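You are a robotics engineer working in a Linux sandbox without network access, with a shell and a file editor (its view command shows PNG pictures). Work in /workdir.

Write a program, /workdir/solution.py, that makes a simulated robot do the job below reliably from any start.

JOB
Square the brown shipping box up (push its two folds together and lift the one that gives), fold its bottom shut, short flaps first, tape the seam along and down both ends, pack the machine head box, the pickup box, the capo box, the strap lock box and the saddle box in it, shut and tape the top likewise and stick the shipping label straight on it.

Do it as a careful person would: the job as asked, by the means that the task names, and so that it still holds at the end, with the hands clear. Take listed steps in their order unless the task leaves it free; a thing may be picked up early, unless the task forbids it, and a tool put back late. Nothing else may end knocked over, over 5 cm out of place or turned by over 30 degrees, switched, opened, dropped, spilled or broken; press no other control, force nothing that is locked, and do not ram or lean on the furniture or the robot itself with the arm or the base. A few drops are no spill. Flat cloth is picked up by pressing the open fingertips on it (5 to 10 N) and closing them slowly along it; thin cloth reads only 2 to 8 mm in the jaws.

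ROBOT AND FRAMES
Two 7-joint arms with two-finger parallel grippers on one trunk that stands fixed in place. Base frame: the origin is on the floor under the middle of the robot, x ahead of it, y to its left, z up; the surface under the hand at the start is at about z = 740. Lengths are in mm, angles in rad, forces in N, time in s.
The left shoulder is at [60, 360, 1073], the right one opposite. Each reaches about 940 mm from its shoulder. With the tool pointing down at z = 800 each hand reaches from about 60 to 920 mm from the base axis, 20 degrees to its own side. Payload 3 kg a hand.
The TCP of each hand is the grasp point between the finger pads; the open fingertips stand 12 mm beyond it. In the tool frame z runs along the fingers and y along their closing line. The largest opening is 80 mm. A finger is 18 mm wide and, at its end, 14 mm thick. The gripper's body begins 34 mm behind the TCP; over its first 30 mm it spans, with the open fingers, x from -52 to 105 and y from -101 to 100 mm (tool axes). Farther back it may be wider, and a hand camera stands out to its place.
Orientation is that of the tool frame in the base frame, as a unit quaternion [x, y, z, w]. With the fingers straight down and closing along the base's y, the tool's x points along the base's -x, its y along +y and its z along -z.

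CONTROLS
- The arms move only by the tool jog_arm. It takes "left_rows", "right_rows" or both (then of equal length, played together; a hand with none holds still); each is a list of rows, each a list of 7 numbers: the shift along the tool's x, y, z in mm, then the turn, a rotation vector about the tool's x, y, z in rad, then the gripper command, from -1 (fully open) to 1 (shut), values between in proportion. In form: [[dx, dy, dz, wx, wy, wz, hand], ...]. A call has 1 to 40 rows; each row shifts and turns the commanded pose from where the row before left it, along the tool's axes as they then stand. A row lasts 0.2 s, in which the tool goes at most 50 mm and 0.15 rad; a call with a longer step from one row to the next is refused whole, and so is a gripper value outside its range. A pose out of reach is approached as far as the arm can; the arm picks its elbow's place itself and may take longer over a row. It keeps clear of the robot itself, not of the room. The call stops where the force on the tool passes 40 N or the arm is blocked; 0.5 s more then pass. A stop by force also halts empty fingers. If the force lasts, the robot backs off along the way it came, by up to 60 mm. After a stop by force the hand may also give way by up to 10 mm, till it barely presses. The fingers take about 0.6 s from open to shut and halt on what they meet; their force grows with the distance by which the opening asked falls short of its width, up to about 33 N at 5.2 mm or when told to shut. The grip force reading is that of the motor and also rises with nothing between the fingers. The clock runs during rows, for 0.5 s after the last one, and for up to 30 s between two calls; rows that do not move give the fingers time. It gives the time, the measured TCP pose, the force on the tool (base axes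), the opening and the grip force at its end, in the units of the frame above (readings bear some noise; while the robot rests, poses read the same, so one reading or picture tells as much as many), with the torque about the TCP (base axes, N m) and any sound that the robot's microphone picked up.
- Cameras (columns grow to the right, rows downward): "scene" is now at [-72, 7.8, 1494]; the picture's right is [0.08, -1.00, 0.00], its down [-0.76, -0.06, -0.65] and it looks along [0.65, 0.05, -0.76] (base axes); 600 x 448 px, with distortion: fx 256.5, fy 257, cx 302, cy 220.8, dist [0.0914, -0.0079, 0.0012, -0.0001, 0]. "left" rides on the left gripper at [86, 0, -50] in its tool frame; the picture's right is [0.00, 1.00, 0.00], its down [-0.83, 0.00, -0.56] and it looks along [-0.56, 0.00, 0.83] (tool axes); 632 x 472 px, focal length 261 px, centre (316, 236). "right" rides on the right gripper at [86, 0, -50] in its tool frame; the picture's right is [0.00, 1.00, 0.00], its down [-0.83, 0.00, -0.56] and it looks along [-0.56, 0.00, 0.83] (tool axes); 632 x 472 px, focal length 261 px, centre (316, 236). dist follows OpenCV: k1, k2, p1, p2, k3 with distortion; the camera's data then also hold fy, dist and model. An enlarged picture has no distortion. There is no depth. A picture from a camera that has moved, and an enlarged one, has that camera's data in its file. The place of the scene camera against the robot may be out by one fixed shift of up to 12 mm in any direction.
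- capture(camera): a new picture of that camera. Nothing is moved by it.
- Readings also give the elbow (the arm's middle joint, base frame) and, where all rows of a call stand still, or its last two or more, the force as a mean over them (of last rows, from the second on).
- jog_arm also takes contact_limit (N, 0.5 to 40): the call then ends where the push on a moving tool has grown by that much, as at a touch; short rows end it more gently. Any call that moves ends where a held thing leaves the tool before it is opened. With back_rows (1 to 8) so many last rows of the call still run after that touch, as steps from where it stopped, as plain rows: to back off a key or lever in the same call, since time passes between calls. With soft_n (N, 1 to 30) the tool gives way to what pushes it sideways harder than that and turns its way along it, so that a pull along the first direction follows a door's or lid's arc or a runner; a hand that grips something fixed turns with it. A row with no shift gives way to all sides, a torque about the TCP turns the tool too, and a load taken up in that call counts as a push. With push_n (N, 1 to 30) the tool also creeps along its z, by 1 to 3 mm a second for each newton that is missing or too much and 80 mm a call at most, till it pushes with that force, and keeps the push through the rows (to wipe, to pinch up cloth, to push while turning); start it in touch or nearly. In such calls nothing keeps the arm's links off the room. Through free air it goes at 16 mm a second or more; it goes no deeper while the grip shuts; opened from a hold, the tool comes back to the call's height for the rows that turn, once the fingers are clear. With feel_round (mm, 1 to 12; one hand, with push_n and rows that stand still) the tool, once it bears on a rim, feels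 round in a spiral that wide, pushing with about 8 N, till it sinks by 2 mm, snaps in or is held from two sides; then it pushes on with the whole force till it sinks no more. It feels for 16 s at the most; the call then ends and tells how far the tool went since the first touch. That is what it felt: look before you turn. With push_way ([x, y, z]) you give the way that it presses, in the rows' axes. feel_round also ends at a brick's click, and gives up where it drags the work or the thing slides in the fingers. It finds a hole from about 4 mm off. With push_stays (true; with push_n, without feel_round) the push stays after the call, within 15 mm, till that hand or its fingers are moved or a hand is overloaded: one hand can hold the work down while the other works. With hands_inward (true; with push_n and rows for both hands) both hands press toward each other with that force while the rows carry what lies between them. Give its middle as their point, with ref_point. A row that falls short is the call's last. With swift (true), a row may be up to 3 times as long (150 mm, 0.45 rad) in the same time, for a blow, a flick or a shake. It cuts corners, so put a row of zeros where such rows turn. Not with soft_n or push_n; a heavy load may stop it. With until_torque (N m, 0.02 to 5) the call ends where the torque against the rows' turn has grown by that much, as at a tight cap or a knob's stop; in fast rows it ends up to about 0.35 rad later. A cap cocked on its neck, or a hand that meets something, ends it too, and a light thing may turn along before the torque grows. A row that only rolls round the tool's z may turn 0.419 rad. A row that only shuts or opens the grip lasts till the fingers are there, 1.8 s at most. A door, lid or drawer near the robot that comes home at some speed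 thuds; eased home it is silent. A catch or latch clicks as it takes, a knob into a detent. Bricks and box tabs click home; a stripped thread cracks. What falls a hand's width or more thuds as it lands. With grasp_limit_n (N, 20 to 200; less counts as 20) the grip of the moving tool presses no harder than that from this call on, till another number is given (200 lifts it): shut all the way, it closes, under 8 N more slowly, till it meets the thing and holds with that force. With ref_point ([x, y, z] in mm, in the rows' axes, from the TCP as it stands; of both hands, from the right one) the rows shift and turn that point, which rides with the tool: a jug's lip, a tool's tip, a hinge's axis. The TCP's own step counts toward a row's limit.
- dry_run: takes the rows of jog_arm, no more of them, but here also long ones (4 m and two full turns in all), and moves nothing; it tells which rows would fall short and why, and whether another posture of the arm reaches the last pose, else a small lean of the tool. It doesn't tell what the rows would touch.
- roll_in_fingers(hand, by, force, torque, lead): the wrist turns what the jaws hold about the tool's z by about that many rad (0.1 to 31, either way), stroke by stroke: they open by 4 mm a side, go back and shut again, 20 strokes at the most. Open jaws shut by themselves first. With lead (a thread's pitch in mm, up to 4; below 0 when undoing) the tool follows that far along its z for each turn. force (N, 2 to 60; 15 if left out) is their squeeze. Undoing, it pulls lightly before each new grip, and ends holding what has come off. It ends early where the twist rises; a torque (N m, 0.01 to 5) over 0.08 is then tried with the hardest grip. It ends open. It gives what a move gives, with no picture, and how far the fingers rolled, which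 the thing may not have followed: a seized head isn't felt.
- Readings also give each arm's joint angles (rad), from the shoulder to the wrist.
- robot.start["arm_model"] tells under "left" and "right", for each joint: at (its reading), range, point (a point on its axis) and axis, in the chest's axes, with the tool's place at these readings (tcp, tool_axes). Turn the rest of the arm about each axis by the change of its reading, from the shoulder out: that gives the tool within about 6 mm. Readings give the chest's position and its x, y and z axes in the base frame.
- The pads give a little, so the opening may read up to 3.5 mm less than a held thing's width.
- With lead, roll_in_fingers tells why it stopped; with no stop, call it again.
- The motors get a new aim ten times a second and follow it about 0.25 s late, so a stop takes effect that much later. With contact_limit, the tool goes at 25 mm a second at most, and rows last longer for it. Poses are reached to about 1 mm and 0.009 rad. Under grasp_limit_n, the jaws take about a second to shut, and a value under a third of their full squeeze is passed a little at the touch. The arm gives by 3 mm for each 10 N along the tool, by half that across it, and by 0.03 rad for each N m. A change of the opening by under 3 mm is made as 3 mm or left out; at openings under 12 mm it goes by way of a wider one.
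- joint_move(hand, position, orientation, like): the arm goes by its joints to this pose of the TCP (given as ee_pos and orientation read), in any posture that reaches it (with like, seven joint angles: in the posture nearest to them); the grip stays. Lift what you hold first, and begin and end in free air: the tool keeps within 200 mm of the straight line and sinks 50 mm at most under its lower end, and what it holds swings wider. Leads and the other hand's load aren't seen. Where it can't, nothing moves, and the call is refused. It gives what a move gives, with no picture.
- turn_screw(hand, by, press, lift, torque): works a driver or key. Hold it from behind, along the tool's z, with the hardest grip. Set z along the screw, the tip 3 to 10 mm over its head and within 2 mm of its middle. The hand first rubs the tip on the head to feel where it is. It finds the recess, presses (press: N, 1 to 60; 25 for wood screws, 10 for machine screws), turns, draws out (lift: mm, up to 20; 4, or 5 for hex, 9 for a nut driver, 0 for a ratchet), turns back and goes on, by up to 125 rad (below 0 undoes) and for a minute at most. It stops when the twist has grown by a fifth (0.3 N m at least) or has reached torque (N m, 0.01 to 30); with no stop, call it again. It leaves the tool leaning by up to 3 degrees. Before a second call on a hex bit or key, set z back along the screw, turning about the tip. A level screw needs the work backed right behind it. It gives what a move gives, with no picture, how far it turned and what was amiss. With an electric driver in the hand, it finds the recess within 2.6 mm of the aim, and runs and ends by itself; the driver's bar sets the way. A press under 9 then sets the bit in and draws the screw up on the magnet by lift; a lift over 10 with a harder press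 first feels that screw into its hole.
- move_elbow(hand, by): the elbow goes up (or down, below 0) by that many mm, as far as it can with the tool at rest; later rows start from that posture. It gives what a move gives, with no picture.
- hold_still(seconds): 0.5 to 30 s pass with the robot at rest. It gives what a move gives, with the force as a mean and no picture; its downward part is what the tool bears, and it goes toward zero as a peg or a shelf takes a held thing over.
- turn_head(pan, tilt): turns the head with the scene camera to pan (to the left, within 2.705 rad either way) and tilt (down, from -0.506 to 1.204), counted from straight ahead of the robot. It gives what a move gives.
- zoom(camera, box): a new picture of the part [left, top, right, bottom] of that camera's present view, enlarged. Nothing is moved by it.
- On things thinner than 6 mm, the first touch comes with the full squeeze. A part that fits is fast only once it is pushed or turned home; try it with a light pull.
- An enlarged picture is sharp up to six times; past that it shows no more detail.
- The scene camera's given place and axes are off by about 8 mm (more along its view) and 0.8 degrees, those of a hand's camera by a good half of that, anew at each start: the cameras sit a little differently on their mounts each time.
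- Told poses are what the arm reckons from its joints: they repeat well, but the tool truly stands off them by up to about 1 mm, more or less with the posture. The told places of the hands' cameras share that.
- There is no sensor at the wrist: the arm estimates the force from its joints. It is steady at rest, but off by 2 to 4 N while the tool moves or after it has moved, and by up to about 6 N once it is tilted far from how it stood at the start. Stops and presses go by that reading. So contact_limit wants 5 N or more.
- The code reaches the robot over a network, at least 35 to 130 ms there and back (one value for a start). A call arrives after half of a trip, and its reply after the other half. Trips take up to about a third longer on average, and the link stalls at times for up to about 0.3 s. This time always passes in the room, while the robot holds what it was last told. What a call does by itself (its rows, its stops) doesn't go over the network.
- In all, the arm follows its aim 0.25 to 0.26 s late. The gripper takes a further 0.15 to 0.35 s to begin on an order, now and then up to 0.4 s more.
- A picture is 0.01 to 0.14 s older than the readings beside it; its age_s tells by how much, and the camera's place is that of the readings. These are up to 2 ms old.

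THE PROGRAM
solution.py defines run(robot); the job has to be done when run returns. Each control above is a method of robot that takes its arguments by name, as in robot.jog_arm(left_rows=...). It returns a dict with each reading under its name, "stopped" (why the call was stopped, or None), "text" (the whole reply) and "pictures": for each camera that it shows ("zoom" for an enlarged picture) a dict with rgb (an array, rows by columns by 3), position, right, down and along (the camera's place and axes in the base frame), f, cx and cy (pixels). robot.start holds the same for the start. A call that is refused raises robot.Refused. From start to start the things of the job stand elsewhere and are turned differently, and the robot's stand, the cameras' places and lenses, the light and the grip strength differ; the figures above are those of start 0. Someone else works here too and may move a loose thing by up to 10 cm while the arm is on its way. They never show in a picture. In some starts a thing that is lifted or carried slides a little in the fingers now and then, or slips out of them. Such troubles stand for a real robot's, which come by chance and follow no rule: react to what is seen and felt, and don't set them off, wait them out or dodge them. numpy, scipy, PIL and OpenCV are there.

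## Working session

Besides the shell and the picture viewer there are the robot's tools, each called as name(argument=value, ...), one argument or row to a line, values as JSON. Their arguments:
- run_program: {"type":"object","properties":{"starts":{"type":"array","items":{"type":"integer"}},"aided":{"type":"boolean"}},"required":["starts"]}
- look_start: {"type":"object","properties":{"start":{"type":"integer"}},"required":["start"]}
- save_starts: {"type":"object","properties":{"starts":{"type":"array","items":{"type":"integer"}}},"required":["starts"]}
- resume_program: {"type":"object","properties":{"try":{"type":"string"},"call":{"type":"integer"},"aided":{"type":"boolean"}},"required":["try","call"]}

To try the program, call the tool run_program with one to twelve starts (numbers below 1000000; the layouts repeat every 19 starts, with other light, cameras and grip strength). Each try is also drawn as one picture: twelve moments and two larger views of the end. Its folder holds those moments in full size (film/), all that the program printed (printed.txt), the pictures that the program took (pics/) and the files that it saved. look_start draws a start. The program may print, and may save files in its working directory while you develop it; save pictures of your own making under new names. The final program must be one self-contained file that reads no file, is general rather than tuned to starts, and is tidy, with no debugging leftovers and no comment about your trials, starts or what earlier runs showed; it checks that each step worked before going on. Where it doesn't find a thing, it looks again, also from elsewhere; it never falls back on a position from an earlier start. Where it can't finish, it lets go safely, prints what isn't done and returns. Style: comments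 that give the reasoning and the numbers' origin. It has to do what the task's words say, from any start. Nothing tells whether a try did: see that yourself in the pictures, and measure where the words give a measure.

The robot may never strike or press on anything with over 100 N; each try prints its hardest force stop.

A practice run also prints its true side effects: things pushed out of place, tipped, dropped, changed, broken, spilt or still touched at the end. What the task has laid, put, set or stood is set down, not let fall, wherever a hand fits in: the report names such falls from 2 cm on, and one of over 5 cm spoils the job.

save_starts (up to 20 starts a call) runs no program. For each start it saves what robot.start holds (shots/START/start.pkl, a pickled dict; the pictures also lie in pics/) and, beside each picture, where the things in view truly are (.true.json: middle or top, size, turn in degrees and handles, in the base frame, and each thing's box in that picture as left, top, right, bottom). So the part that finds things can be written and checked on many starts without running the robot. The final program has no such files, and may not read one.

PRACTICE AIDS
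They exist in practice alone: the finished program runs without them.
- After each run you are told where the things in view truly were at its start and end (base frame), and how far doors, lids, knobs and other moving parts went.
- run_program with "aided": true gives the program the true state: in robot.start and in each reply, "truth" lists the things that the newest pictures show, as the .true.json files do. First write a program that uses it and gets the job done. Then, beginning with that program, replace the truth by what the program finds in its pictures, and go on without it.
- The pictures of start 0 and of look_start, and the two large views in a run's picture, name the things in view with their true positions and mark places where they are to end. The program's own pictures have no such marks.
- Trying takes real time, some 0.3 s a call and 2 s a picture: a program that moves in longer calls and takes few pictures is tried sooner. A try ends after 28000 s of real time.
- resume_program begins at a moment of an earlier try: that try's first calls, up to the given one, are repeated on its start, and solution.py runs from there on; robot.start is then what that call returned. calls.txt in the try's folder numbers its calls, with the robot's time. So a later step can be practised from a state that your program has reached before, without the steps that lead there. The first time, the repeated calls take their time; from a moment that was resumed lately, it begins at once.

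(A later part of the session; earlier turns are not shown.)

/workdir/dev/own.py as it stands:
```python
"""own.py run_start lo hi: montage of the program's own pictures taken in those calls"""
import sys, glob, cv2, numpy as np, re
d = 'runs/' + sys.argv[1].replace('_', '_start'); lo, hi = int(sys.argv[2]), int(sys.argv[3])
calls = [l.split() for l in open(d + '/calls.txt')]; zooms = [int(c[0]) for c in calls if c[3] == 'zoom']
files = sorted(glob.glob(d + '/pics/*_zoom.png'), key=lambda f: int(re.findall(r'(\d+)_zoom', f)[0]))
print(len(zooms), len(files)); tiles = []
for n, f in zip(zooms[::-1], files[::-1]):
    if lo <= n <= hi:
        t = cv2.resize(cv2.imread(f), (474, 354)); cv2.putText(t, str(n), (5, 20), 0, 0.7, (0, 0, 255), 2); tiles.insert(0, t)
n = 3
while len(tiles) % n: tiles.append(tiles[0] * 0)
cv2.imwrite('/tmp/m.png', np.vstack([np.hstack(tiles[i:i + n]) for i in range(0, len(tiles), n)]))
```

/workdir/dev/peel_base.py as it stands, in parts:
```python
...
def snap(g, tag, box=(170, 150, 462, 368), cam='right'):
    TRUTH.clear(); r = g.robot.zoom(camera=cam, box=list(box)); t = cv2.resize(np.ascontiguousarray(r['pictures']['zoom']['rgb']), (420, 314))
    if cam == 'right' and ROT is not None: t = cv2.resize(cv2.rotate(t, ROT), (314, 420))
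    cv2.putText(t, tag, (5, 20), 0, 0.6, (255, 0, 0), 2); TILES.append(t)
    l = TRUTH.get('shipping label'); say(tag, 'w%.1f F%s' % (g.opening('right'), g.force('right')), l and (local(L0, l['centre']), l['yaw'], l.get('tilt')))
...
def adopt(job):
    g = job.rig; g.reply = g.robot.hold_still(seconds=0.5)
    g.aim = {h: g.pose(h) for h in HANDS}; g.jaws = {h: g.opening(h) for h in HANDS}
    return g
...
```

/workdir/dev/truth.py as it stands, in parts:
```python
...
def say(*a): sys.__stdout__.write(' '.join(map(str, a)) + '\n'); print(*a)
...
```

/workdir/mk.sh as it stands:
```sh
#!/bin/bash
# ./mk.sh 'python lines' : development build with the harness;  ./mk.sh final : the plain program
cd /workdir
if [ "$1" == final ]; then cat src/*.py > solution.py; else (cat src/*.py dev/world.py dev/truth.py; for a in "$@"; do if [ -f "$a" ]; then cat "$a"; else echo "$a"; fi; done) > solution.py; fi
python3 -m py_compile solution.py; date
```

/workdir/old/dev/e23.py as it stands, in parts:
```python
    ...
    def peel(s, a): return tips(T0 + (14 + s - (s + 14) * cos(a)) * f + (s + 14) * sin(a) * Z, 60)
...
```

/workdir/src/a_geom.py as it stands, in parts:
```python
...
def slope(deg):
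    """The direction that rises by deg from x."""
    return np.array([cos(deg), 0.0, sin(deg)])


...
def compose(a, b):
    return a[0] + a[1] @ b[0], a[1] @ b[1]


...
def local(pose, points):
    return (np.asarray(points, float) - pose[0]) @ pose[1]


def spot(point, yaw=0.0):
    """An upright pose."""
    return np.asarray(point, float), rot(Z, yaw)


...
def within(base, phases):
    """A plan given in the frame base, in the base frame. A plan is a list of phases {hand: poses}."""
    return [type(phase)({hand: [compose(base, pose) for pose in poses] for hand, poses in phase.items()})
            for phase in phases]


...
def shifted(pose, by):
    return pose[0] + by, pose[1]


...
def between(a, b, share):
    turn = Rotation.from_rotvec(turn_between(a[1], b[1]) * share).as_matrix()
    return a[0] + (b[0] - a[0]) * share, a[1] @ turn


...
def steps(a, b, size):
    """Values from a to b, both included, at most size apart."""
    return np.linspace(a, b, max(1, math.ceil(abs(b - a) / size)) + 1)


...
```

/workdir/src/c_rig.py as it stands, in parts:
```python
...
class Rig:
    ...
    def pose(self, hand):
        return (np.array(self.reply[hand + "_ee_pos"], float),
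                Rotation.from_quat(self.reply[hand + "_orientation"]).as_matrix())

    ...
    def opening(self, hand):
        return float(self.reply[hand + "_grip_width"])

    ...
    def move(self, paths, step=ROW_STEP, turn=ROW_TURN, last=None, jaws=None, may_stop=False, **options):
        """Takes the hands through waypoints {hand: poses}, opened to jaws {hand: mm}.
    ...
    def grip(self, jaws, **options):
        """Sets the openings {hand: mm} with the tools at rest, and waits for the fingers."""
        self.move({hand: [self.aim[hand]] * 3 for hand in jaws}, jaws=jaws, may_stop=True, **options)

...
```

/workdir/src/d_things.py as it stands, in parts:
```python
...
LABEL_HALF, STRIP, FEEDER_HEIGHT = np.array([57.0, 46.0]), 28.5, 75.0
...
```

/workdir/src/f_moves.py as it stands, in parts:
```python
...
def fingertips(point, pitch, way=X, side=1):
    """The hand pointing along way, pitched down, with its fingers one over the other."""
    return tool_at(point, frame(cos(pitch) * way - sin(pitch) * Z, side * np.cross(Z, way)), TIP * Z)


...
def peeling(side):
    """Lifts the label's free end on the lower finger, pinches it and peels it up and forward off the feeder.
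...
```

resume_program(
  try="runs/105_start1003",
  call=563,
  aided=true,
)

```text
start 1003: the program ran to its end; ended at 939 s after 17 calls; force stops 0; side effects: post label is still touched; picture: runs/107_start1003/film.png
truly, at the start (base frame, mm): brown shipping box middle [466.0, 166.0, 742.0], turned -93.0 degrees; machine head box middle [476.0, 438.0, 759.0], turned -77.0 degrees; brown shipping box inside top [421.0, 168.0, 829.0], turned -93.0 degrees; pickup box middle [371.0, 366.0, 758.0], turned -82.0 degrees; capo box middle [643.0, 395.0, 754.0], turned 56.0 degrees; strap lock box middle [677.0, 274.0, 755.0], turned -104.0 degrees; saddle box middle [728.0, 151.0, 752.0], turned -87.0 degrees; shipping label middle [764.0, -323.0, 815.0], turned -73.0 degrees; brown shipping box back top flap middle [552.0, -11.0, 752.0], turned to 0.0 degrees (shut 90.0, open 0.0); brown shipping box back wall middle [458.0, -6.0, 752.0], turned to 178.0 degrees (shut 90.0, open 0.0); red tape gun middle [531.0, -198.0, 769.0], turned 11.0 degrees; brown shipping box back bottom flap middle [363.0, -2.0, 752.0], turned to 0.0 degrees (shut 90.0, open 0.0); brown shipping box front top flap middle [560.0, 161.0, 742.0], turned to 0.0 degrees (shut 90.0, open 0.0); brown shipping box left top flap middle [558.0, 190.0, 749.0], turned to 0.0 degrees (shut 90.0, open 0.0); brown shipping box left wall middle [467.0, 195.0, 749.0], turned to 2.0 degrees (shut 90.0, open 0.0); brown shipping box left bottom flap middle [377.0, 199.0, 749.0], turned to 0.0 degrees (shut 90.0, open 0.0)
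truly, at the end (base frame, mm): brown shipping box middle [454.0, -12.0, 792.0], turned 135.0 degrees; machine head box middle [465.0, 126.0, 766.0], turned -135.0 degrees; brown shipping box inside top [516.0, 50.0, 748.0], turned 135.0 degrees; pickup box middle [593.0, 7.0, 765.0], turned -136.0 degrees; capo box middle [508.0, 45.0, 757.0], turned -136.0 degrees; strap lock box middle [509.0, 42.0, 786.0], turned 45.0 degrees; saddle box middle [508.0, 43.0, 814.0], turned 44.0 degrees; shipping label middle [790.0, -314.0, 923.0], turned -73.0 degrees; label feeder middle [788.0, -315.0, 777.0], turned -73.0 degrees; bass pickup middle [830.0, -520.0, 753.0], turned -90.0 degrees; red tape gun middle [534.0, -195.0, 769.0], turned 9.0 degrees; rusty bass pickup middle [970.0, -520.0, 753.0], turned -90.0 degrees; brown shipping box left wall middle [598.0, -33.0, 792.0], turned to 89.6 degrees (shut 90.0, open 0.0); brown shipping box left top flap middle [567.0, -2.0, 839.0], turned to 90.0 degrees (shut 90.0, open 0.0); bass pickup middle [610.0, -635.0, 753.0], turned -90.0 degrees; brown shipping box left bottom flap middle [567.0, -2.0, 745.0], turned to 89.7 degrees (shut 90.0, open 0.0)
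truly, parts that move: brown shipping box back top flap turns from 90 (shut) to 0 (open) degrees: 0 at the start, -0.3 to 90.3 on the way, 90.3 at the end; brown shipping box back wall turns from 90 (shut) to 0 (open) degrees: 178 at the start, 80.5 to 178 on the way, 90.4 at the end; brown shipping box back bottom flap turns from 90 (shut) to 0 (open) degrees: 0 at the start, -7.9 to 90.3 on the way, 90 at the end; brown shipping box front top flap turns from 90 (shut) to 0 (open) degrees: 0 at the start, -0.9 to 90.3 on the way, 90.2 at the end; brown shipping box left top flap turns from 90 (shut) to 0 (open) degrees: 0 at the start, -1.2 to 90 on the way, 90 at the end; brown shipping box left wall turns from 90 (shut) to 0 (open) degrees: 2 at the start, 2 to 99.5 on the way, 89.6 at the end; brown shipping box left bottom flap turns from 90 (shut) to 0 (open) degrees: 0 at the start, 0 to 90.8 on the way, 89.7 at the end; brown shipping box front bottom flap turns from 90 (shut) to 0 (open) degrees: 0 at the start, -0.3 to 90.3 on the way, 90 at the end
side 1 [ 762.7 -322.2  815. ] 16.469651275898933 [0. 0. 1.]
near w40.0 F[-0.7  0.   1. ] (array([ 1. , -1.1,  0. ]), -73.0, 0)
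jaws 40 w40.0 F[-0.8 -0.4 -1.2] (array([ 2.2, -0.4,  7. ]), -73.0, 0)
jaws 24 w24.1 F[ 0.3 -0.7  0.6] (array([ 7.6,  0.1, 10. ]), -73.0, 12)
jaws 12 w12.1 F[-1.1 -0.7  0.5] (array([11.4, -1.1, 14. ]), -73.0, 14)
jaws 0 w0.3 F[4.9 0.5 3.8] (array([-2.2, -1.2, 27. ]), -74.0, 56)
peel 0 w0.3 F[-1.2 -0.3  0.1] (array([17.7, -0.9, 23.1]), -73.0, 20)
peel 1 w0.3 F[-0.9 -0.6 -0.8] (array([32.5, -0.1, 50.1]), -73.0, 67)
peel 2 w0.3 F[ 0.  -0.5 -0.8] (array([ 28. ,  -1. , 108.1]), -73.0, 67)
```

View /workdir/runs/107_start1003/sheet.png

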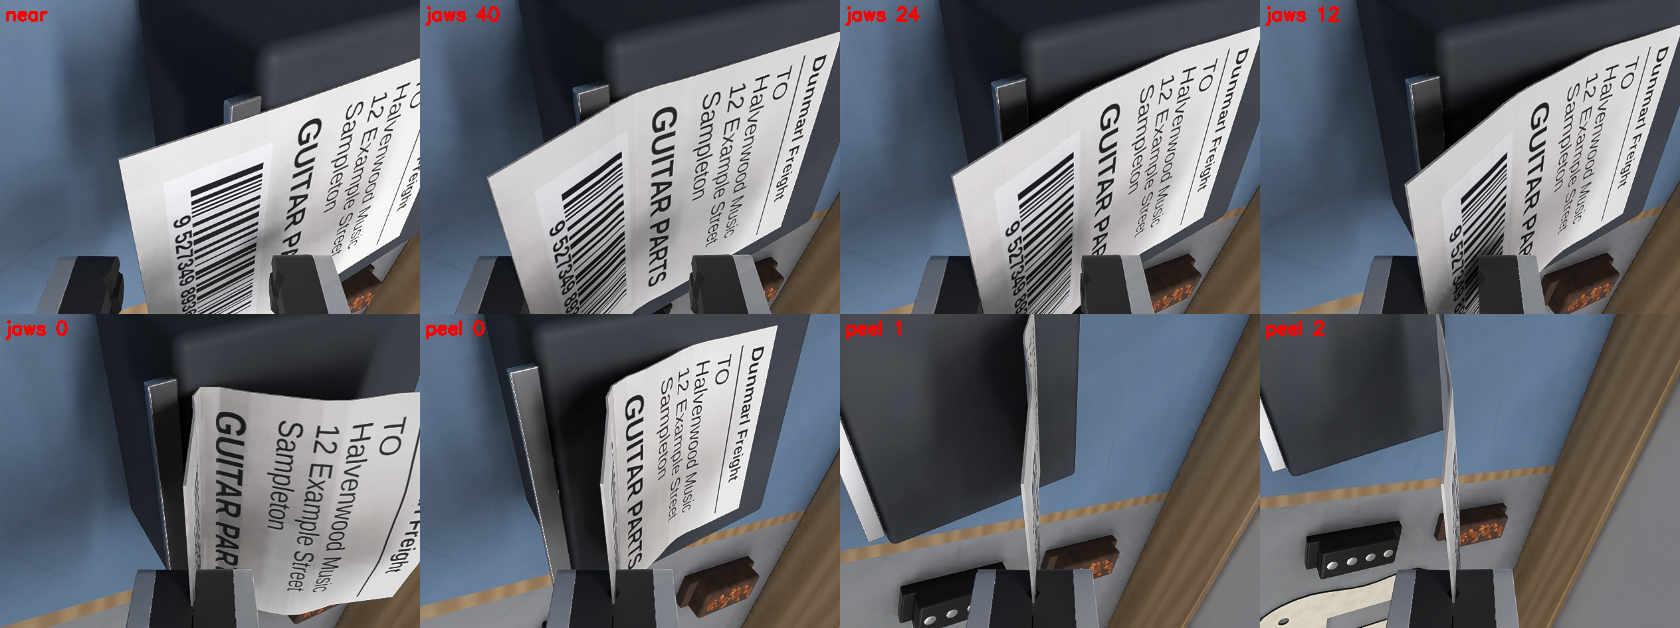

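```bash
cd /workdir && cat > /tmp/t.py <<'EOF'
def before(job, i):
    global L0
    g = adopt(job); side = 1
    L0 = spot((762.7, -322.2, 815), 16.47)
    over, near, *pinch, peel = within(L0, peeling(side))
    snap(g, 'at 566')
    for w in (9, 6, 3, 0):
        g.move({'right': [between(pinch[2]['right'][0], pinch[3]['right'][0], (12 - w) / 12)]}, step=3, jaws={'right': w}); snap(g, 'jaws %d' % w)
    raise Done
EOF
./mk.sh 'FROM=((106,1003),16)' dev/peel_base.py /tmp/t.py
```

```text
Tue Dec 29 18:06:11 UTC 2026
```

resume_program(
  try="runs/105_start1003",
  call=566,
  aided=true,
)

```text
start 1003: the program ran to its end; ended at 935 s after 10 calls; force stops 0; side effects: post label is still touched; post label does not stay where it was left; picture: runs/108_start1003/film.png
truly, at the start (base frame, mm): brown shipping box middle [466.0, 166.0, 742.0], turned -93.0 degrees; machine head box middle [476.0, 438.0, 759.0], turned -77.0 degrees; brown shipping box inside top [421.0, 168.0, 829.0], turned -93.0 degrees; pickup box middle [371.0, 366.0, 758.0], turned -82.0 degrees; capo box middle [643.0, 395.0, 754.0], turned 56.0 degrees; strap lock box middle [677.0, 274.0, 755.0], turned -104.0 degrees; saddle box middle [728.0, 151.0, 752.0], turned -87.0 degrees; shipping label middle [764.0, -323.0, 815.0], turned -73.0 degrees; brown shipping box back top flap middle [552.0, -11.0, 752.0], turned to 0.0 degrees (shut 90.0, open 0.0); brown shipping box back wall middle [458.0, -6.0, 752.0], turned to 178.0 degrees (shut 90.0, open 0.0); red tape gun middle [531.0, -198.0, 769.0], turned 11.0 degrees; brown shipping box back bottom flap middle [363.0, -2.0, 752.0], turned to 0.0 degrees (shut 90.0, open 0.0); brown shipping box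 front top flap middle [560.0, 161.0, 742.0], turned to 0.0 degrees (shut 90.0, open 0.0); brown shipping box left top flap middle [558.0, 190.0, 749.0], turned to 0.0 degrees (shut 90.0, open 0.0); brown shipping box left wall middle [467.0, 195.0, 749.0], turned to 2.0 degrees (shut 90.0, open 0.0); brown shipping box left bottom flap middle [377.0, 199.0, 749.0], turned to 0.0 degrees (shut 90.0, open 0.0)
truly, at the end (base frame, mm): brown shipping box middle [454.0, -12.0, 792.0], turned 135.0 degrees; shipping label middle [752.0, -327.0, 847.0], turned -73.0 degrees; label feeder middle [789.0, -315.0, 777.0], turned -73.0 degrees; red tape gun middle [534.0, -195.0, 769.0], turned 9.0 degrees; bass pickup middle [830.0, -520.0, 753.0], turned -90.0 degrees; rusty bass pickup middle [970.0, -520.0, 753.0], turned -90.0 degrees; bass pickup middle [610.0, -635.0, 753.0], turned -90.0 degrees; bass pickguard middle [840.0, -695.0, 749.0], turned -90.0 degrees; thumb nut middle [1000.0, -640.0, 745.0], turned 180.0 degrees; brown shipping box front top flap middle [485.0, 19.0, 843.0], turned to 90.2 degrees (shut 90.0, open 0.0); scrap tray middle [620.0, -745.0, 752.0], turned -90.0 degrees; brown shipping box right top flap middle [465.0, 103.0, 839.0], turned to 90.0 degrees (shut 90.0, open 0.0)
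truly, parts that move: brown shipping box back top flap turns from 90 (shut) to 0 (open) degrees: 0 at the start, 0 to 0 on the way, 0 at the end; brown shipping box back wall turns from 90 (shut) to 0 (open) degrees: 178 at the start, 178 to 178 on the way, 178 at the end; brown shipping box back bottom flap turns from 90 (shut) to 0 (open) degrees: 0 at the start, 0 to 0 on the way, 0 at the end; brown shipping box front top flap turns from 90 (shut) to 0 (open) degrees: 0 at the start, 0 to 90.2 on the way, 90.2 at the end; brown shipping box left top flap turns from 90 (shut) to 0 (open) degrees: 0 at the start, 0 to 0 on the way, 0 at the end; brown shipping box left wall turns from 90 (shut) to 0 (open) degrees: 2 at the start, 2 to 2 on the way, 2 at the end; brown shipping box left bottom flap turns from 90 (shut) to 0 (open) degrees: 0 at the start, 0 to 0 on the way, 0 at the end; brown shipping box right top flap turns from 90 (shut) to 0 (open) degrees: 90 at the start, 90 to 90 on the way, 90 at the end
at 566 w12.2 F[-0.2  0.1  1.5] (array([10.5, -0.8, 12. ]), -73.0, 0)
jaws 9 w8.3 F[-1.2  0.4  0.7] (array([10.5, -0.8, 13. ]), -73.0, 1)
jaws 6 w6.8 F[-0.2 -1.6  0.2] (array([10.5, -0.8, 14. ]), -73.0, 4)
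jaws 3 w0.4 F[3.8 0.5 3.4] (array([ 3.2, -0.7, 19. ]), -73.0, 22)
jaws 0 w0.3 F[1.6 0.9 4.8] (array([-11.6,  -1.6,  32. ]), -73.0, 58)
```

View /workdir/runs/108_start1003/sheet.png

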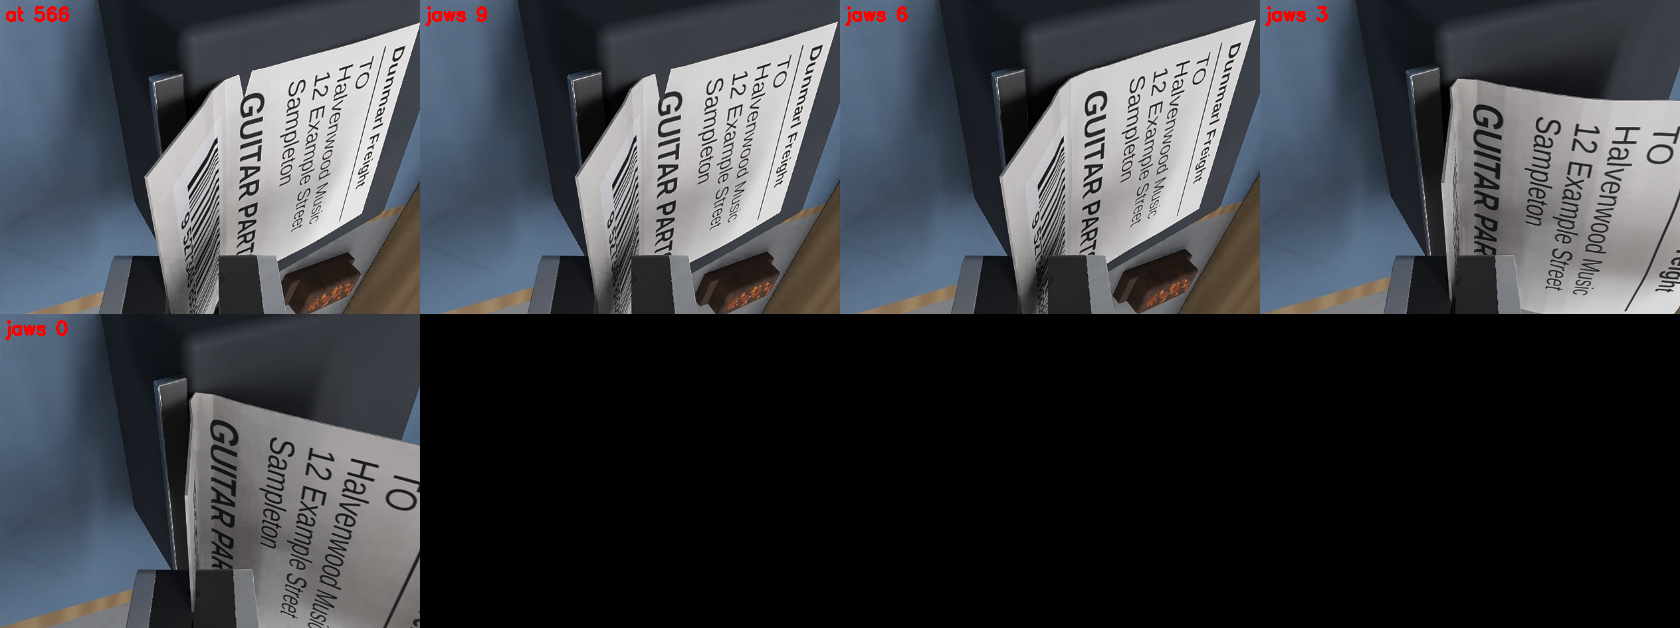

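```bash
cd /workdir && cat > /tmp/t.py <<'EOF'
def before(job, i):
    global L0
    g = adopt(job); side = 1
    L0 = spot((762.7, -322.2, 815), 16.47)
    over, near, *pinch, peel = within(L0, peeling(side))
    snap(g, 'at 568'); say(local(pinch[3]['right'][0], g.pose('right')[0]))
    g.jaws['right'] = 0
    for k, p in enumerate([between(pinch[3]['right'][0], peel['right'][0], 0.5), peel['right'][0], between(*peel['right'][:2], 0.5), *peel['right'][1:]]): g.move({'right': [p]}, step=5); snap(g, 'peel %d' % k)
    raise Done
EOF
./mk.sh 'FROM=((106,1003),16)' dev/peel_base.py /tmp/t.py
```

```text
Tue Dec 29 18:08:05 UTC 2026
```

resume_program(
  try="runs/105_start1003",
  call=568,
  aided=true,
)

```text
start 1003: the program ran to its end; ended at 941 s after 12 calls; force stops 0; side effects: post label is still touched; picture: runs/109_start1003/film.png
truly, at the start (base frame, mm): brown shipping box middle [466.0, 166.0, 742.0], turned -93.0 degrees; machine head box middle [476.0, 438.0, 759.0], turned -77.0 degrees; brown shipping box inside top [421.0, 168.0, 829.0], turned -93.0 degrees; pickup box middle [371.0, 366.0, 758.0], turned -82.0 degrees; capo box middle [643.0, 395.0, 754.0], turned 56.0 degrees; strap lock box middle [677.0, 274.0, 755.0], turned -104.0 degrees; saddle box middle [728.0, 151.0, 752.0], turned -87.0 degrees; shipping label middle [764.0, -323.0, 815.0], turned -73.0 degrees; brown shipping box back top flap middle [552.0, -11.0, 752.0], turned to 0.0 degrees (shut 90.0, open 0.0); brown shipping box back wall middle [458.0, -6.0, 752.0], turned to 178.0 degrees (shut 90.0, open 0.0); red tape gun middle [531.0, -198.0, 769.0], turned 11.0 degrees; brown shipping box back bottom flap middle [363.0, -2.0,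 752.0], turned to 0.0 degrees (shut 90.0, open 0.0); brown shipping box front top flap middle [560.0, 161.0, 742.0], turned to 0.0 degrees (shut 90.0, open 0.0); brown shipping box left top flap middle [558.0, 190.0, 749.0], turned to 0.0 degrees (shut 90.0, open 0.0); brown shipping box left wall middle [467.0, 195.0, 749.0], turned to 2.0 degrees (shut 90.0, open 0.0); brown shipping box left bottom flap middle [377.0, 199.0, 749.0], turned to 0.0 degrees (shut 90.0, open 0.0)
truly, at the end (base frame, mm): brown shipping box middle [454.0, -12.0, 792.0], turned 135.0 degrees; shipping label middle [789.0, -317.0, 920.0], turned -74.0 degrees; label feeder middle [789.0, -315.0, 777.0], turned -73.0 degrees; bass pickup middle [830.0, -520.0, 753.0], turned -90.0 degrees; red tape gun middle [534.0, -195.0, 769.0], turned 9.0 degrees; rusty bass pickup middle [970.0, -520.0, 753.0], turned -90.0 degrees; bass pickup middle [610.0, -635.0, 753.0], turned -90.0 degrees; bass pickguard middle [840.0, -695.0, 749.0], turned -90.0 degrees; brown shipping box right top flap middle [465.0, 103.0, 839.0], turned to 90.0 degrees (shut 90.0, open 0.0)
truly, parts that move: brown shipping box back top flap turns from 90 (shut) to 0 (open) degrees: 0 at the start, 0 to 0 on the way, 0 at the end; brown shipping box back wall turns from 90 (shut) to 0 (open) degrees: 178 at the start, 178 to 178 on the way, 178 at the end; brown shipping box back bottom flap turns from 90 (shut) to 0 (open) degrees: 0 at the start, 0 to 0 on the way, 0 at the end; brown shipping box front top flap turns from 90 (shut) to 0 (open) degrees: 0 at the start, 0 to 90.2 on the way, 90.2 at the end; brown shipping box left top flap turns from 90 (shut) to 0 (open) degrees: 0 at the start, 0 to 0 on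 the way, 0 at the end; brown shipping box left wall turns from 90 (shut) to 0 (open) degrees: 2 at the start, 2 to 2 on the way, 2 at the end; brown shipping box left bottom flap turns from 90 (shut) to 0 (open) degrees: 0 at the start, 0 to 0 on the way, 0 at the end; brown shipping box right top flap turns from 90 (shut) to 0 (open) degrees: 90 at the start, 90 to 90 on the way, 90 at the end
at 568 w0.3 F[ 2.7 -0.1  4.4] (array([-22.1,  -1.6,  37. ]), -73.0, 78)
[ 0.1  3.6 -2.2]
peel 0 w0.3 F[ 0.5  0.9 -0.3] (array([ 9.3, -1.5, 17. ]), -73.0, 1)
peel 1 w0.3 F[-0.4 -0.2 -0.7] (array([15.6, -1.3, 22. ]), -74.0, 15)
peel 2 w0.3 F[-0.6 -1.6 -0.7] (array([27.9, -1.8, 35. ]), -74.0, 38)
peel 3 w0.3 F[-0.5  0.4 -1.3] (array([32.1, -2. , 49. ]), -74.0, 63)
peel 4 w0.3 F[-0.4 -0.3 -0.3] (array([ 26.7,  -2.5, 105. ]), -74.0, 67)
```

View /workdir/runs/109_start1003/sheet.png

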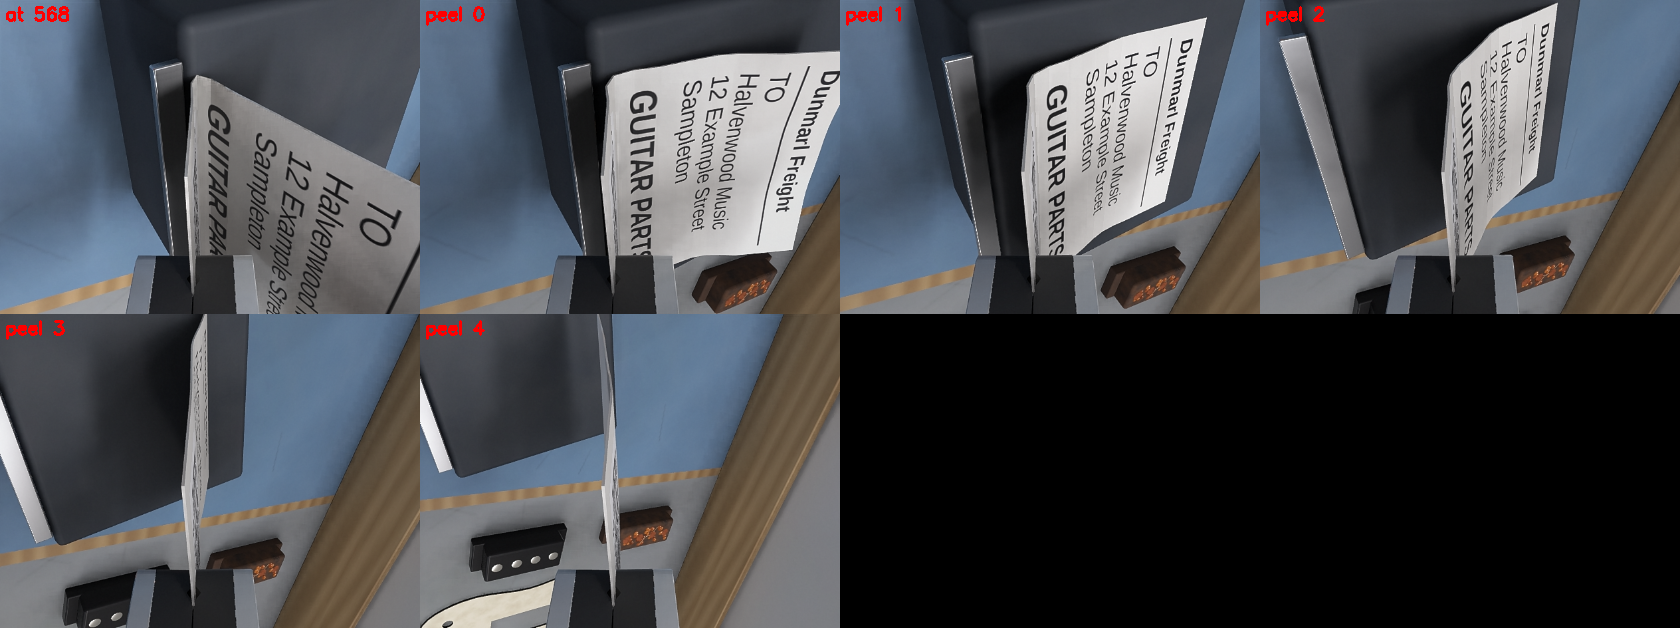

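```bash
cd /workdir && cat > /tmp/t.py <<'EOF'
def before(job, i):
    global L0
    say(job.rig.robot.robot.start['text'].replace('\n', ' | ')[:900])
    g = adopt(job); side = 1
    L0 = spot((762.7, -322.2, 815), 16.47)
    snap(g, 'at 569'); snap(g, 'wide', (0, 0, 632, 472))
    raise Done
EOF
./mk.sh 'FROM=((106,1003),16)' dev/peel_base.py /tmp/t.py; python3 dev/own.py 105_1003 570 578
```

```text
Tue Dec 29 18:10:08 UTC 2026
243 243
```

resume_program(
  try="runs/105_start1003",
  call=569,
  aided=true,
)

```text
start 1003: the program ran to its end; ended at 938 s after 3 calls; force stops 0; side effects: post label is still touched; picture: runs/110_start1003/film.png
truly, at the start (base frame, mm): brown shipping box middle [466.0, 166.0, 742.0], turned -93.0 degrees; machine head box middle [476.0, 438.0, 759.0], turned -77.0 degrees; brown shipping box inside top [421.0, 168.0, 829.0], turned -93.0 degrees; pickup box middle [371.0, 366.0, 758.0], turned -82.0 degrees; capo box middle [643.0, 395.0, 754.0], turned 56.0 degrees; strap lock box middle [677.0, 274.0, 755.0], turned -104.0 degrees; saddle box middle [728.0, 151.0, 752.0], turned -87.0 degrees; shipping label middle [764.0, -323.0, 815.0], turned -73.0 degrees; brown shipping box back top flap middle [552.0, -11.0, 752.0], turned to 0.0 degrees (shut 90.0, open 0.0); brown shipping box back wall middle [458.0, -6.0, 752.0], turned to 178.0 degrees (shut 90.0, open 0.0); red tape gun middle [531.0, -198.0, 769.0], turned 11.0 degrees; brown shipping box back bottom flap middle [363.0, -2.0, 752.0], turned to 0.0 degrees (shut 90.0, open 0.0); brown shipping box front top flap middle [560.0, 161.0, 742.0], turned to 0.0 degrees (shut 90.0, open 0.0); brown shipping box left top flap middle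 [558.0, 190.0, 749.0], turned to 0.0 degrees (shut 90.0, open 0.0); brown shipping box left wall middle [467.0, 195.0, 749.0], turned to 2.0 degrees (shut 90.0, open 0.0); brown shipping box left bottom flap middle [377.0, 199.0, 749.0], turned to 0.0 degrees (shut 90.0, open 0.0)
truly, at the end (base frame, mm): brown shipping box middle [454.0, -12.0, 792.0], turned 135.0 degrees; shipping label middle [790.0, -315.0, 923.0], turned -73.0 degrees; label feeder middle [789.0, -315.0, 777.0], turned -73.0 degrees; bass pickup middle [830.0, -520.0, 753.0], turned -90.0 degrees; red tape gun middle [534.0, -195.0, 769.0], turned 9.0 degrees; rusty bass pickup middle [970.0, -520.0, 753.0], turned -90.0 degrees; bass pickup middle [610.0, -635.0, 753.0], turned -90.0 degrees; bass pickguard middle [840.0, -695.0, 749.0], turned -90.0 degrees; brown shipping box right top flap middle [465.0, 103.0, 839.0], turned to 90.0 degrees (shut 90.0, open 0.0)
truly, parts that move: brown shipping box back top flap turns from 90 (shut) to 0 (open) degrees: 0 at the start, 0 to 0 on the way, 0 at the end; brown shipping box back wall turns from 90 (shut) to 0 (open) degrees: 178 at the start, 178 to 178 on the way, 178 at the end; brown shipping box back bottom flap turns from 90 (shut) to 0 (open) degrees: 0 at the start, 0 to 0 on the way, 0 at the end; brown shipping box front top flap turns from 90 (shut) to 0 (open) degrees: 0 at the start, 0 to 90.2 on the way, 90.2 at the end; brown shipping box left top flap turns from 90 (shut) to 0 (open) degrees: 0 at the start, 0 to 0 on the way, 0 at the end; brown shipping box left wall turns from 90 (shut) to 0 (open) degrees: 2 at the start, 2 to 2 on the way, 2 at the end; brown shipping box left bottom flap turns from 90 (shut)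 to 0 (open) degrees: 0 at the start, 0 to 0 on the way, 0 at the end; brown shipping box right top flap turns from 90 (shut) to 0 (open) degrees: 90 at the start, 90 to 90 on the way, 90 at the end
clock: 936.4 | left_ee_pos: [293.9, 336.8, 1177.6] | left_orientation: [0.001, 1.0, -0.002, 0.022] | left_contact_force: [-0.1, -1.2, -0.7] | left_torque: [0.35, -0.06, -0.04] | left_grip_width: 79.4 | left_finger_force: 0.0 | left_joint angles: [0.096, -1.1, 0.002, 2.649, 0.0, 1.548, 0.096] | left_elbow: [-182.9, 383.1, 1289.9] | right_ee_pos: [767.0, -320.5, 975.3] | right_orientation: [0.578, 0.774, 0.206, 0.154] | right_contact_force: [-0.7, 0.6, -0.7] | right_torque: [0.03, -0.16, -0.07] | right_grip_width: 0.3 | right_finger_force: 30.9 | right_joint angles: [-0.49, 0.485, 0.555, 1.941, -0.29, 0.29, 1.487] | right_elbow: [264.9, -419.9, 1320.3] | right joints allow a turn about the tool's z of: [1.396, -5.585] | chest position: [0.0, 0.1, 1073.1] | chest axes: [[1.0, 0.0, 0.0], [0.0, 1.0, 0.0], [0.0, 0.0, 1.0]] | head pan, tilt: [0.113, 0.873]
at 569 w0.3 F[-0.1  0.   0.2] (array([ 28.2,  -0.8, 108. ]), -73.0, 67)
wide w0.3 F[-0.1  0.   0.2] (array([ 28.2,  -0.8, 108. ]), -73.0, 67)
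```

View /tmp/m.png

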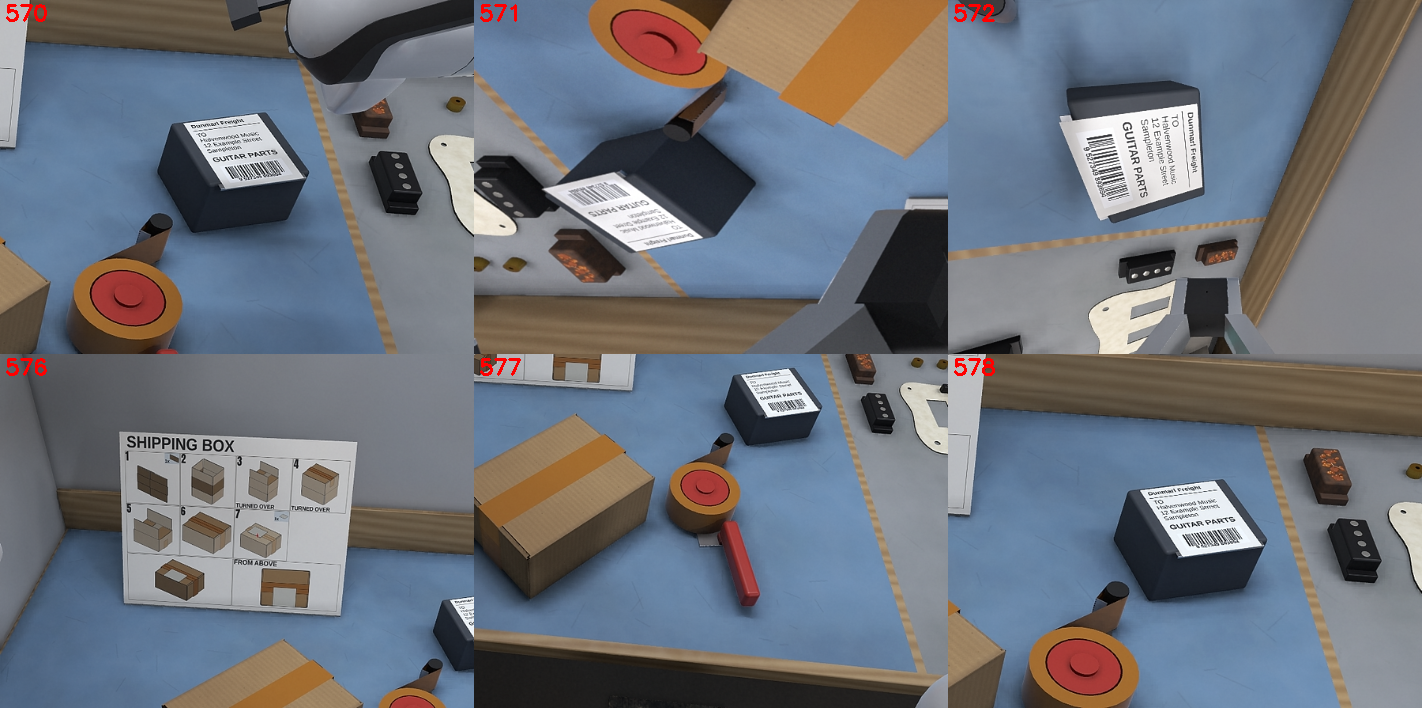

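```bash
cd /workdir && cat > dev/peel_new.py <<'EOF'
def peeling2(side, depth=20, jaws=50, top=30, push=3):
    def under(angle, forward=0.0):
        end = (LABEL_HALF[0] + forward) * X - 2 * LABEL_HALF[0] * slope(-angle)
        return fingertips(end + depth * slope(-60) + jaws / 2 * slope(30), 60, side=side)
    lifted = under(top, push)
    return [{"right": poses} for poses in ([shifted(under(0, -50), 70 * Z)], [under(0, -50), under(0, -8)],
            [under(0), *(under(angle, push * angle / top) for angle in steps(0, top, 6)[1:])], [shifted(lifted, 15 * X + 25 * Z), shifted(lifted, 15 * X + 85 * Z)])]
def trial(job, dx=0, dz=0, fine=False, **k):
    global L0
    g = adopt(job); side = 1
    L0 = spot((763.9, -323.0, 815), 16.8)
    over, near, lift, peel = within(compose(L0, spot((dx, 0, dz))), peeling2(side, **k))
    g.move({'right': [shifted(g.aim['right'], L0[1] @ (-30 * X + 10 * Z))]}, step=20); g.grip({'right': k.get('jaws', 50)})
    g.move(near, step=20); snap(g, 'near')
    if fine:
        for n, p in enumerate(lift['right']): g.move({'right': [p]}, step=3); snap(g, 'lift %d' % n)
    else: g.move(lift, step=4); snap(g, 'lifted')
    g.grip({'right': 0}); snap(g, 'shut')
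    g.move(peel, step=6); snap(g, 'up')
    raise Done
EOF
echo 'def before(job, i): trial(job, fine=True)' > /tmp/t.py; ./mk.sh 'FROM=((106,1003),16)' dev/peel_base.py dev/peel_new.py /tmp/t.py; grep -n "def steps" -A6 src/a_geom.py
```

```text
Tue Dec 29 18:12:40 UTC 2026
148:def steps(a, b, size):
149-    """Values from a to b, both included, at most size apart."""
150-    return np.linspace(a, b, max(1, math.ceil(abs(b - a) / size)) + 1)
151-
152-
153-def grid(middle, reach, size=20):
154-    """Points at one height round a middle, at most size apart."""
```

resume_program(
  try="runs/105_start1003",
  call=563,
  aided=true,
)

```text
start 1003: the program ran to its end; ended at 943 s after 21 calls; force stops 0; side effects: none; picture: runs/111_start1003/film.png
truly, at the start (base frame, mm): brown shipping box middle [466.0, 166.0, 742.0], turned -93.0 degrees; machine head box middle [476.0, 438.0, 759.0], turned -77.0 degrees; brown shipping box inside top [421.0, 168.0, 829.0], turned -93.0 degrees; pickup box middle [371.0, 366.0, 758.0], turned -82.0 degrees; capo box middle [643.0, 395.0, 754.0], turned 56.0 degrees; strap lock box middle [677.0, 274.0, 755.0], turned -104.0 degrees; saddle box middle [728.0, 151.0, 752.0], turned -87.0 degrees; shipping label middle [764.0, -323.0, 815.0], turned -73.0 degrees; brown shipping box back top flap middle [552.0, -11.0, 752.0], turned to 0.0 degrees (shut 90.0, open 0.0); brown shipping box back wall middle [458.0, -6.0, 752.0], turned to 178.0 degrees (shut 90.0, open 0.0); red tape gun middle [531.0, -198.0, 769.0], turned 11.0 degrees; brown shipping box back bottom flap middle [363.0, -2.0, 752.0], turned to 0.0 degrees (shut 90.0, open 0.0); brown shipping box front top flap middle [560.0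, 161.0, 742.0], turned to 0.0 degrees (shut 90.0, open 0.0); brown shipping box left top flap middle [558.0, 190.0, 749.0], turned to 0.0 degrees (shut 90.0, open 0.0); brown shipping box left wall middle [467.0, 195.0, 749.0], turned to 2.0 degrees (shut 90.0, open 0.0); brown shipping box left bottom flap middle [377.0, 199.0, 749.0], turned to 0.0 degrees (shut 90.0, open 0.0)
truly, at the end (base frame, mm): brown shipping box middle [454.0, -12.0, 792.0], turned 135.0 degrees; shipping label middle [764.0, -323.0, 815.0], turned -73.0 degrees; label feeder middle [789.0, -315.0, 777.0], turned -73.0 degrees; bass pickup middle [830.0, -520.0, 753.0], turned -90.0 degrees; red tape gun middle [534.0, -195.0, 769.0], turned 9.0 degrees; rusty bass pickup middle [970.0, -520.0, 753.0], turned -90.0 degrees; bass pickup middle [610.0, -635.0, 753.0], turned -90.0 degrees; bass pickguard middle [840.0, -695.0, 749.0], turned -90.0 degrees; brown shipping box right top flap middle [465.0, 103.0, 839.0], turned to 90.0 degrees (shut 90.0, open 0.0)
truly, parts that move: brown shipping box back top flap turns from 90 (shut) to 0 (open) degrees: 0 at the start, 0 to 90.3 on the way, 90.3 at the end; brown shipping box back wall turns from 90 (shut) to 0 (open) degrees: 178 at the start, 178 to 178 on the way, 178 at the end; brown shipping box back bottom flap turns from 90 (shut) to 0 (open) degrees: 0 at the start, 0 to 0 on the way, 0 at the end; brown shipping box front top flap turns from 90 (shut) to 0 (open) degrees: 0 at the start, 0 to 90.2 on the way, 90.2 at the end; brown shipping box left top flap turns from 90 (shut) to 0 (open) degrees: 0 at the start, 0 to 0 on the way, 0 at the end; brown shipping box left wall turns from 90 (shut) to 0 (open) degrees: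 2 at the start, 2 to 2 on the way, 2 at the end; brown shipping box left bottom flap turns from 90 (shut) to 0 (open) degrees: 0 at the start, 0 to 0 on the way, 0 at the end; brown shipping box right top flap turns from 90 (shut) to 0 (open) degrees: 90 at the start, 90 to 90 on the way, 90 at the end
near w50.1 F[-1.3 -0.4  0. ] (array([ 0.1, -0. ,  0. ]), -73.0, 0)
lift 0 w50.1 F[-0.7 -0.4  0.6] (array([ 0.1, -0. ,  0. ]), -73.0, 0)
lift 1 w50.1 F[-0.4 -0.1 -0.8] (array([1.3, 0.6, 5. ]), -73.0, 0)
lift 2 w50.1 F[0.2 1.1 0.2] (array([ 3.3,  0.1, 11. ]), -73.0, 0)
lift 3 w50.1 F[ 0.  -0.3 -1. ] (array([ 5.5,  0.4, 14. ]), -73.0, 0)
lift 4 w50.1 F[-0.5  0.3 -0.6] (array([ 9.6,  0.2, 17. ]), -73.0, 0)
lift 5 w50.1 F[-0.3  0.6  0.6] (array([11.8,  0.6, 18. ]), -73.0, 0)
shut w0.0 F[-0.1  0.3 -0.3] (array([ 0.1, -0. ,  0. ]), -73.0, 0)
up w0.0 F[-0.1  0.9 -1. ] (array([ 0.1, -0. ,  0. ]), -73.0, 0)
```

View /workdir/runs/111_start1003/sheet.png

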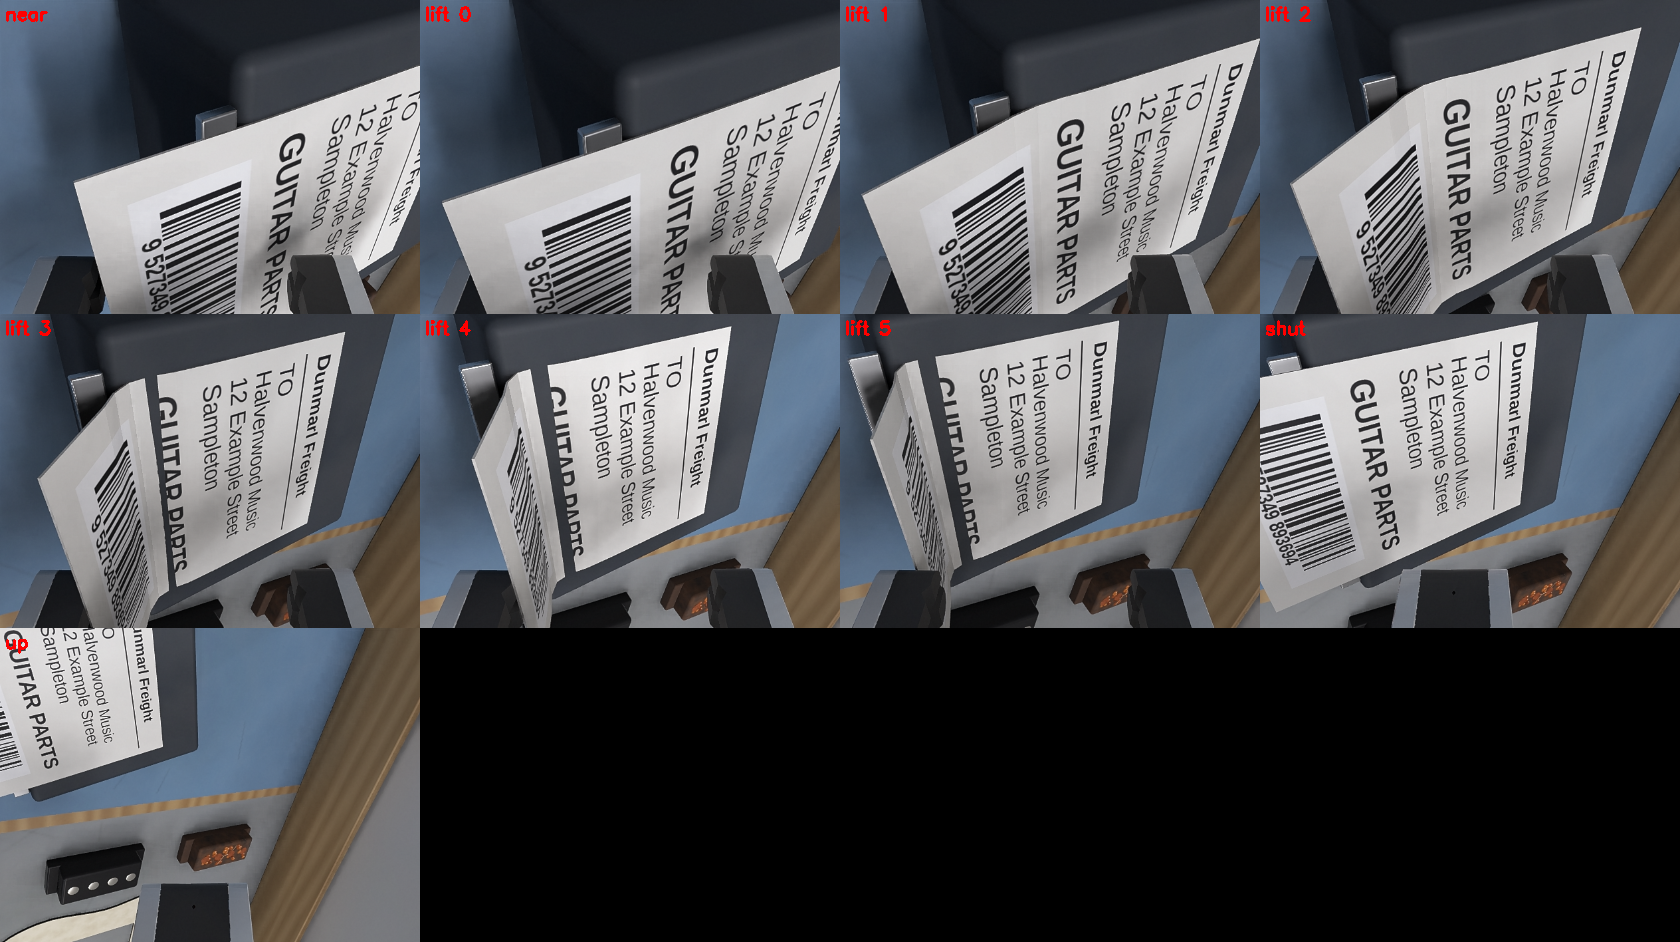

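```bash
cd /workdir && cat > dev/peel_new.py <<'EOF'
JAWS2 = (72, 60, 48, 36, 24, 12, 0)
def peeling2(side):
    def tip(x, z, jaws):
        return fingertips((STRIP - LABEL_HALF[0] + x) * X + z * Z + jaws / 2 * slope(30), 60, side=side)
    wide = JAWS2[0]
    low, pinched = tip(-15.5, -31, wide), tip(-2.5, 8.5, 0)
    phases = ([shifted(low, -90 * slope(-60))], [shifted(low, -40 * slope(-60)), low],
              [tip(-15.5, -10, wide), tip(-9.5, 4.5, wide)], *([tip(-9.5, 4.5, jaws)] for jaws in JAWS2[1:-1]), [pinched],
              [shifted(pinched, x * X + z * Z) for x, z in ((13, 18), (46, 72), (46, 132))])
    return [{"right": poses} for poses in phases]
def trial(job, dx=0, dz=0, fine=False, **k):
    global L0
    g = adopt(job); side = 1
    L0 = spot((763.9, -323.0, 815), 16.8)
    over, near, *pinch, peel = within(compose(L0, spot((dx, 0, dz))), peeling2(side, **k))
    g.move({'right': [shifted(g.aim['right'], L0[1] @ (-30 * X + 10 * Z))]}, step=20); g.move(over); g.grip({'right': JAWS2[0]})
    g.move(near, step=20, last=6); snap(g, 'near')
    for phase, jaws in zip(pinch, JAWS2):
        g.move(phase, step=3, jaws={'right': jaws})
        if fine or jaws in (72, 12): snap(g, 'jaws %d' % jaws)
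    g.grip({'right': 0})
    if not fine: snap(g, 'shut')
    g.move(peel, step=5)
    if fine: say('up', g.opening('right'))
    raise Done
EOF
echo 'def before(job, i): trial(job, fine=True)' > /tmp/t.py; ./mk.sh 'FROM=((106,1003),16)' dev/peel_base.py dev/peel_new.py /tmp/t.py
```

```text
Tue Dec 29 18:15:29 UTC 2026
```

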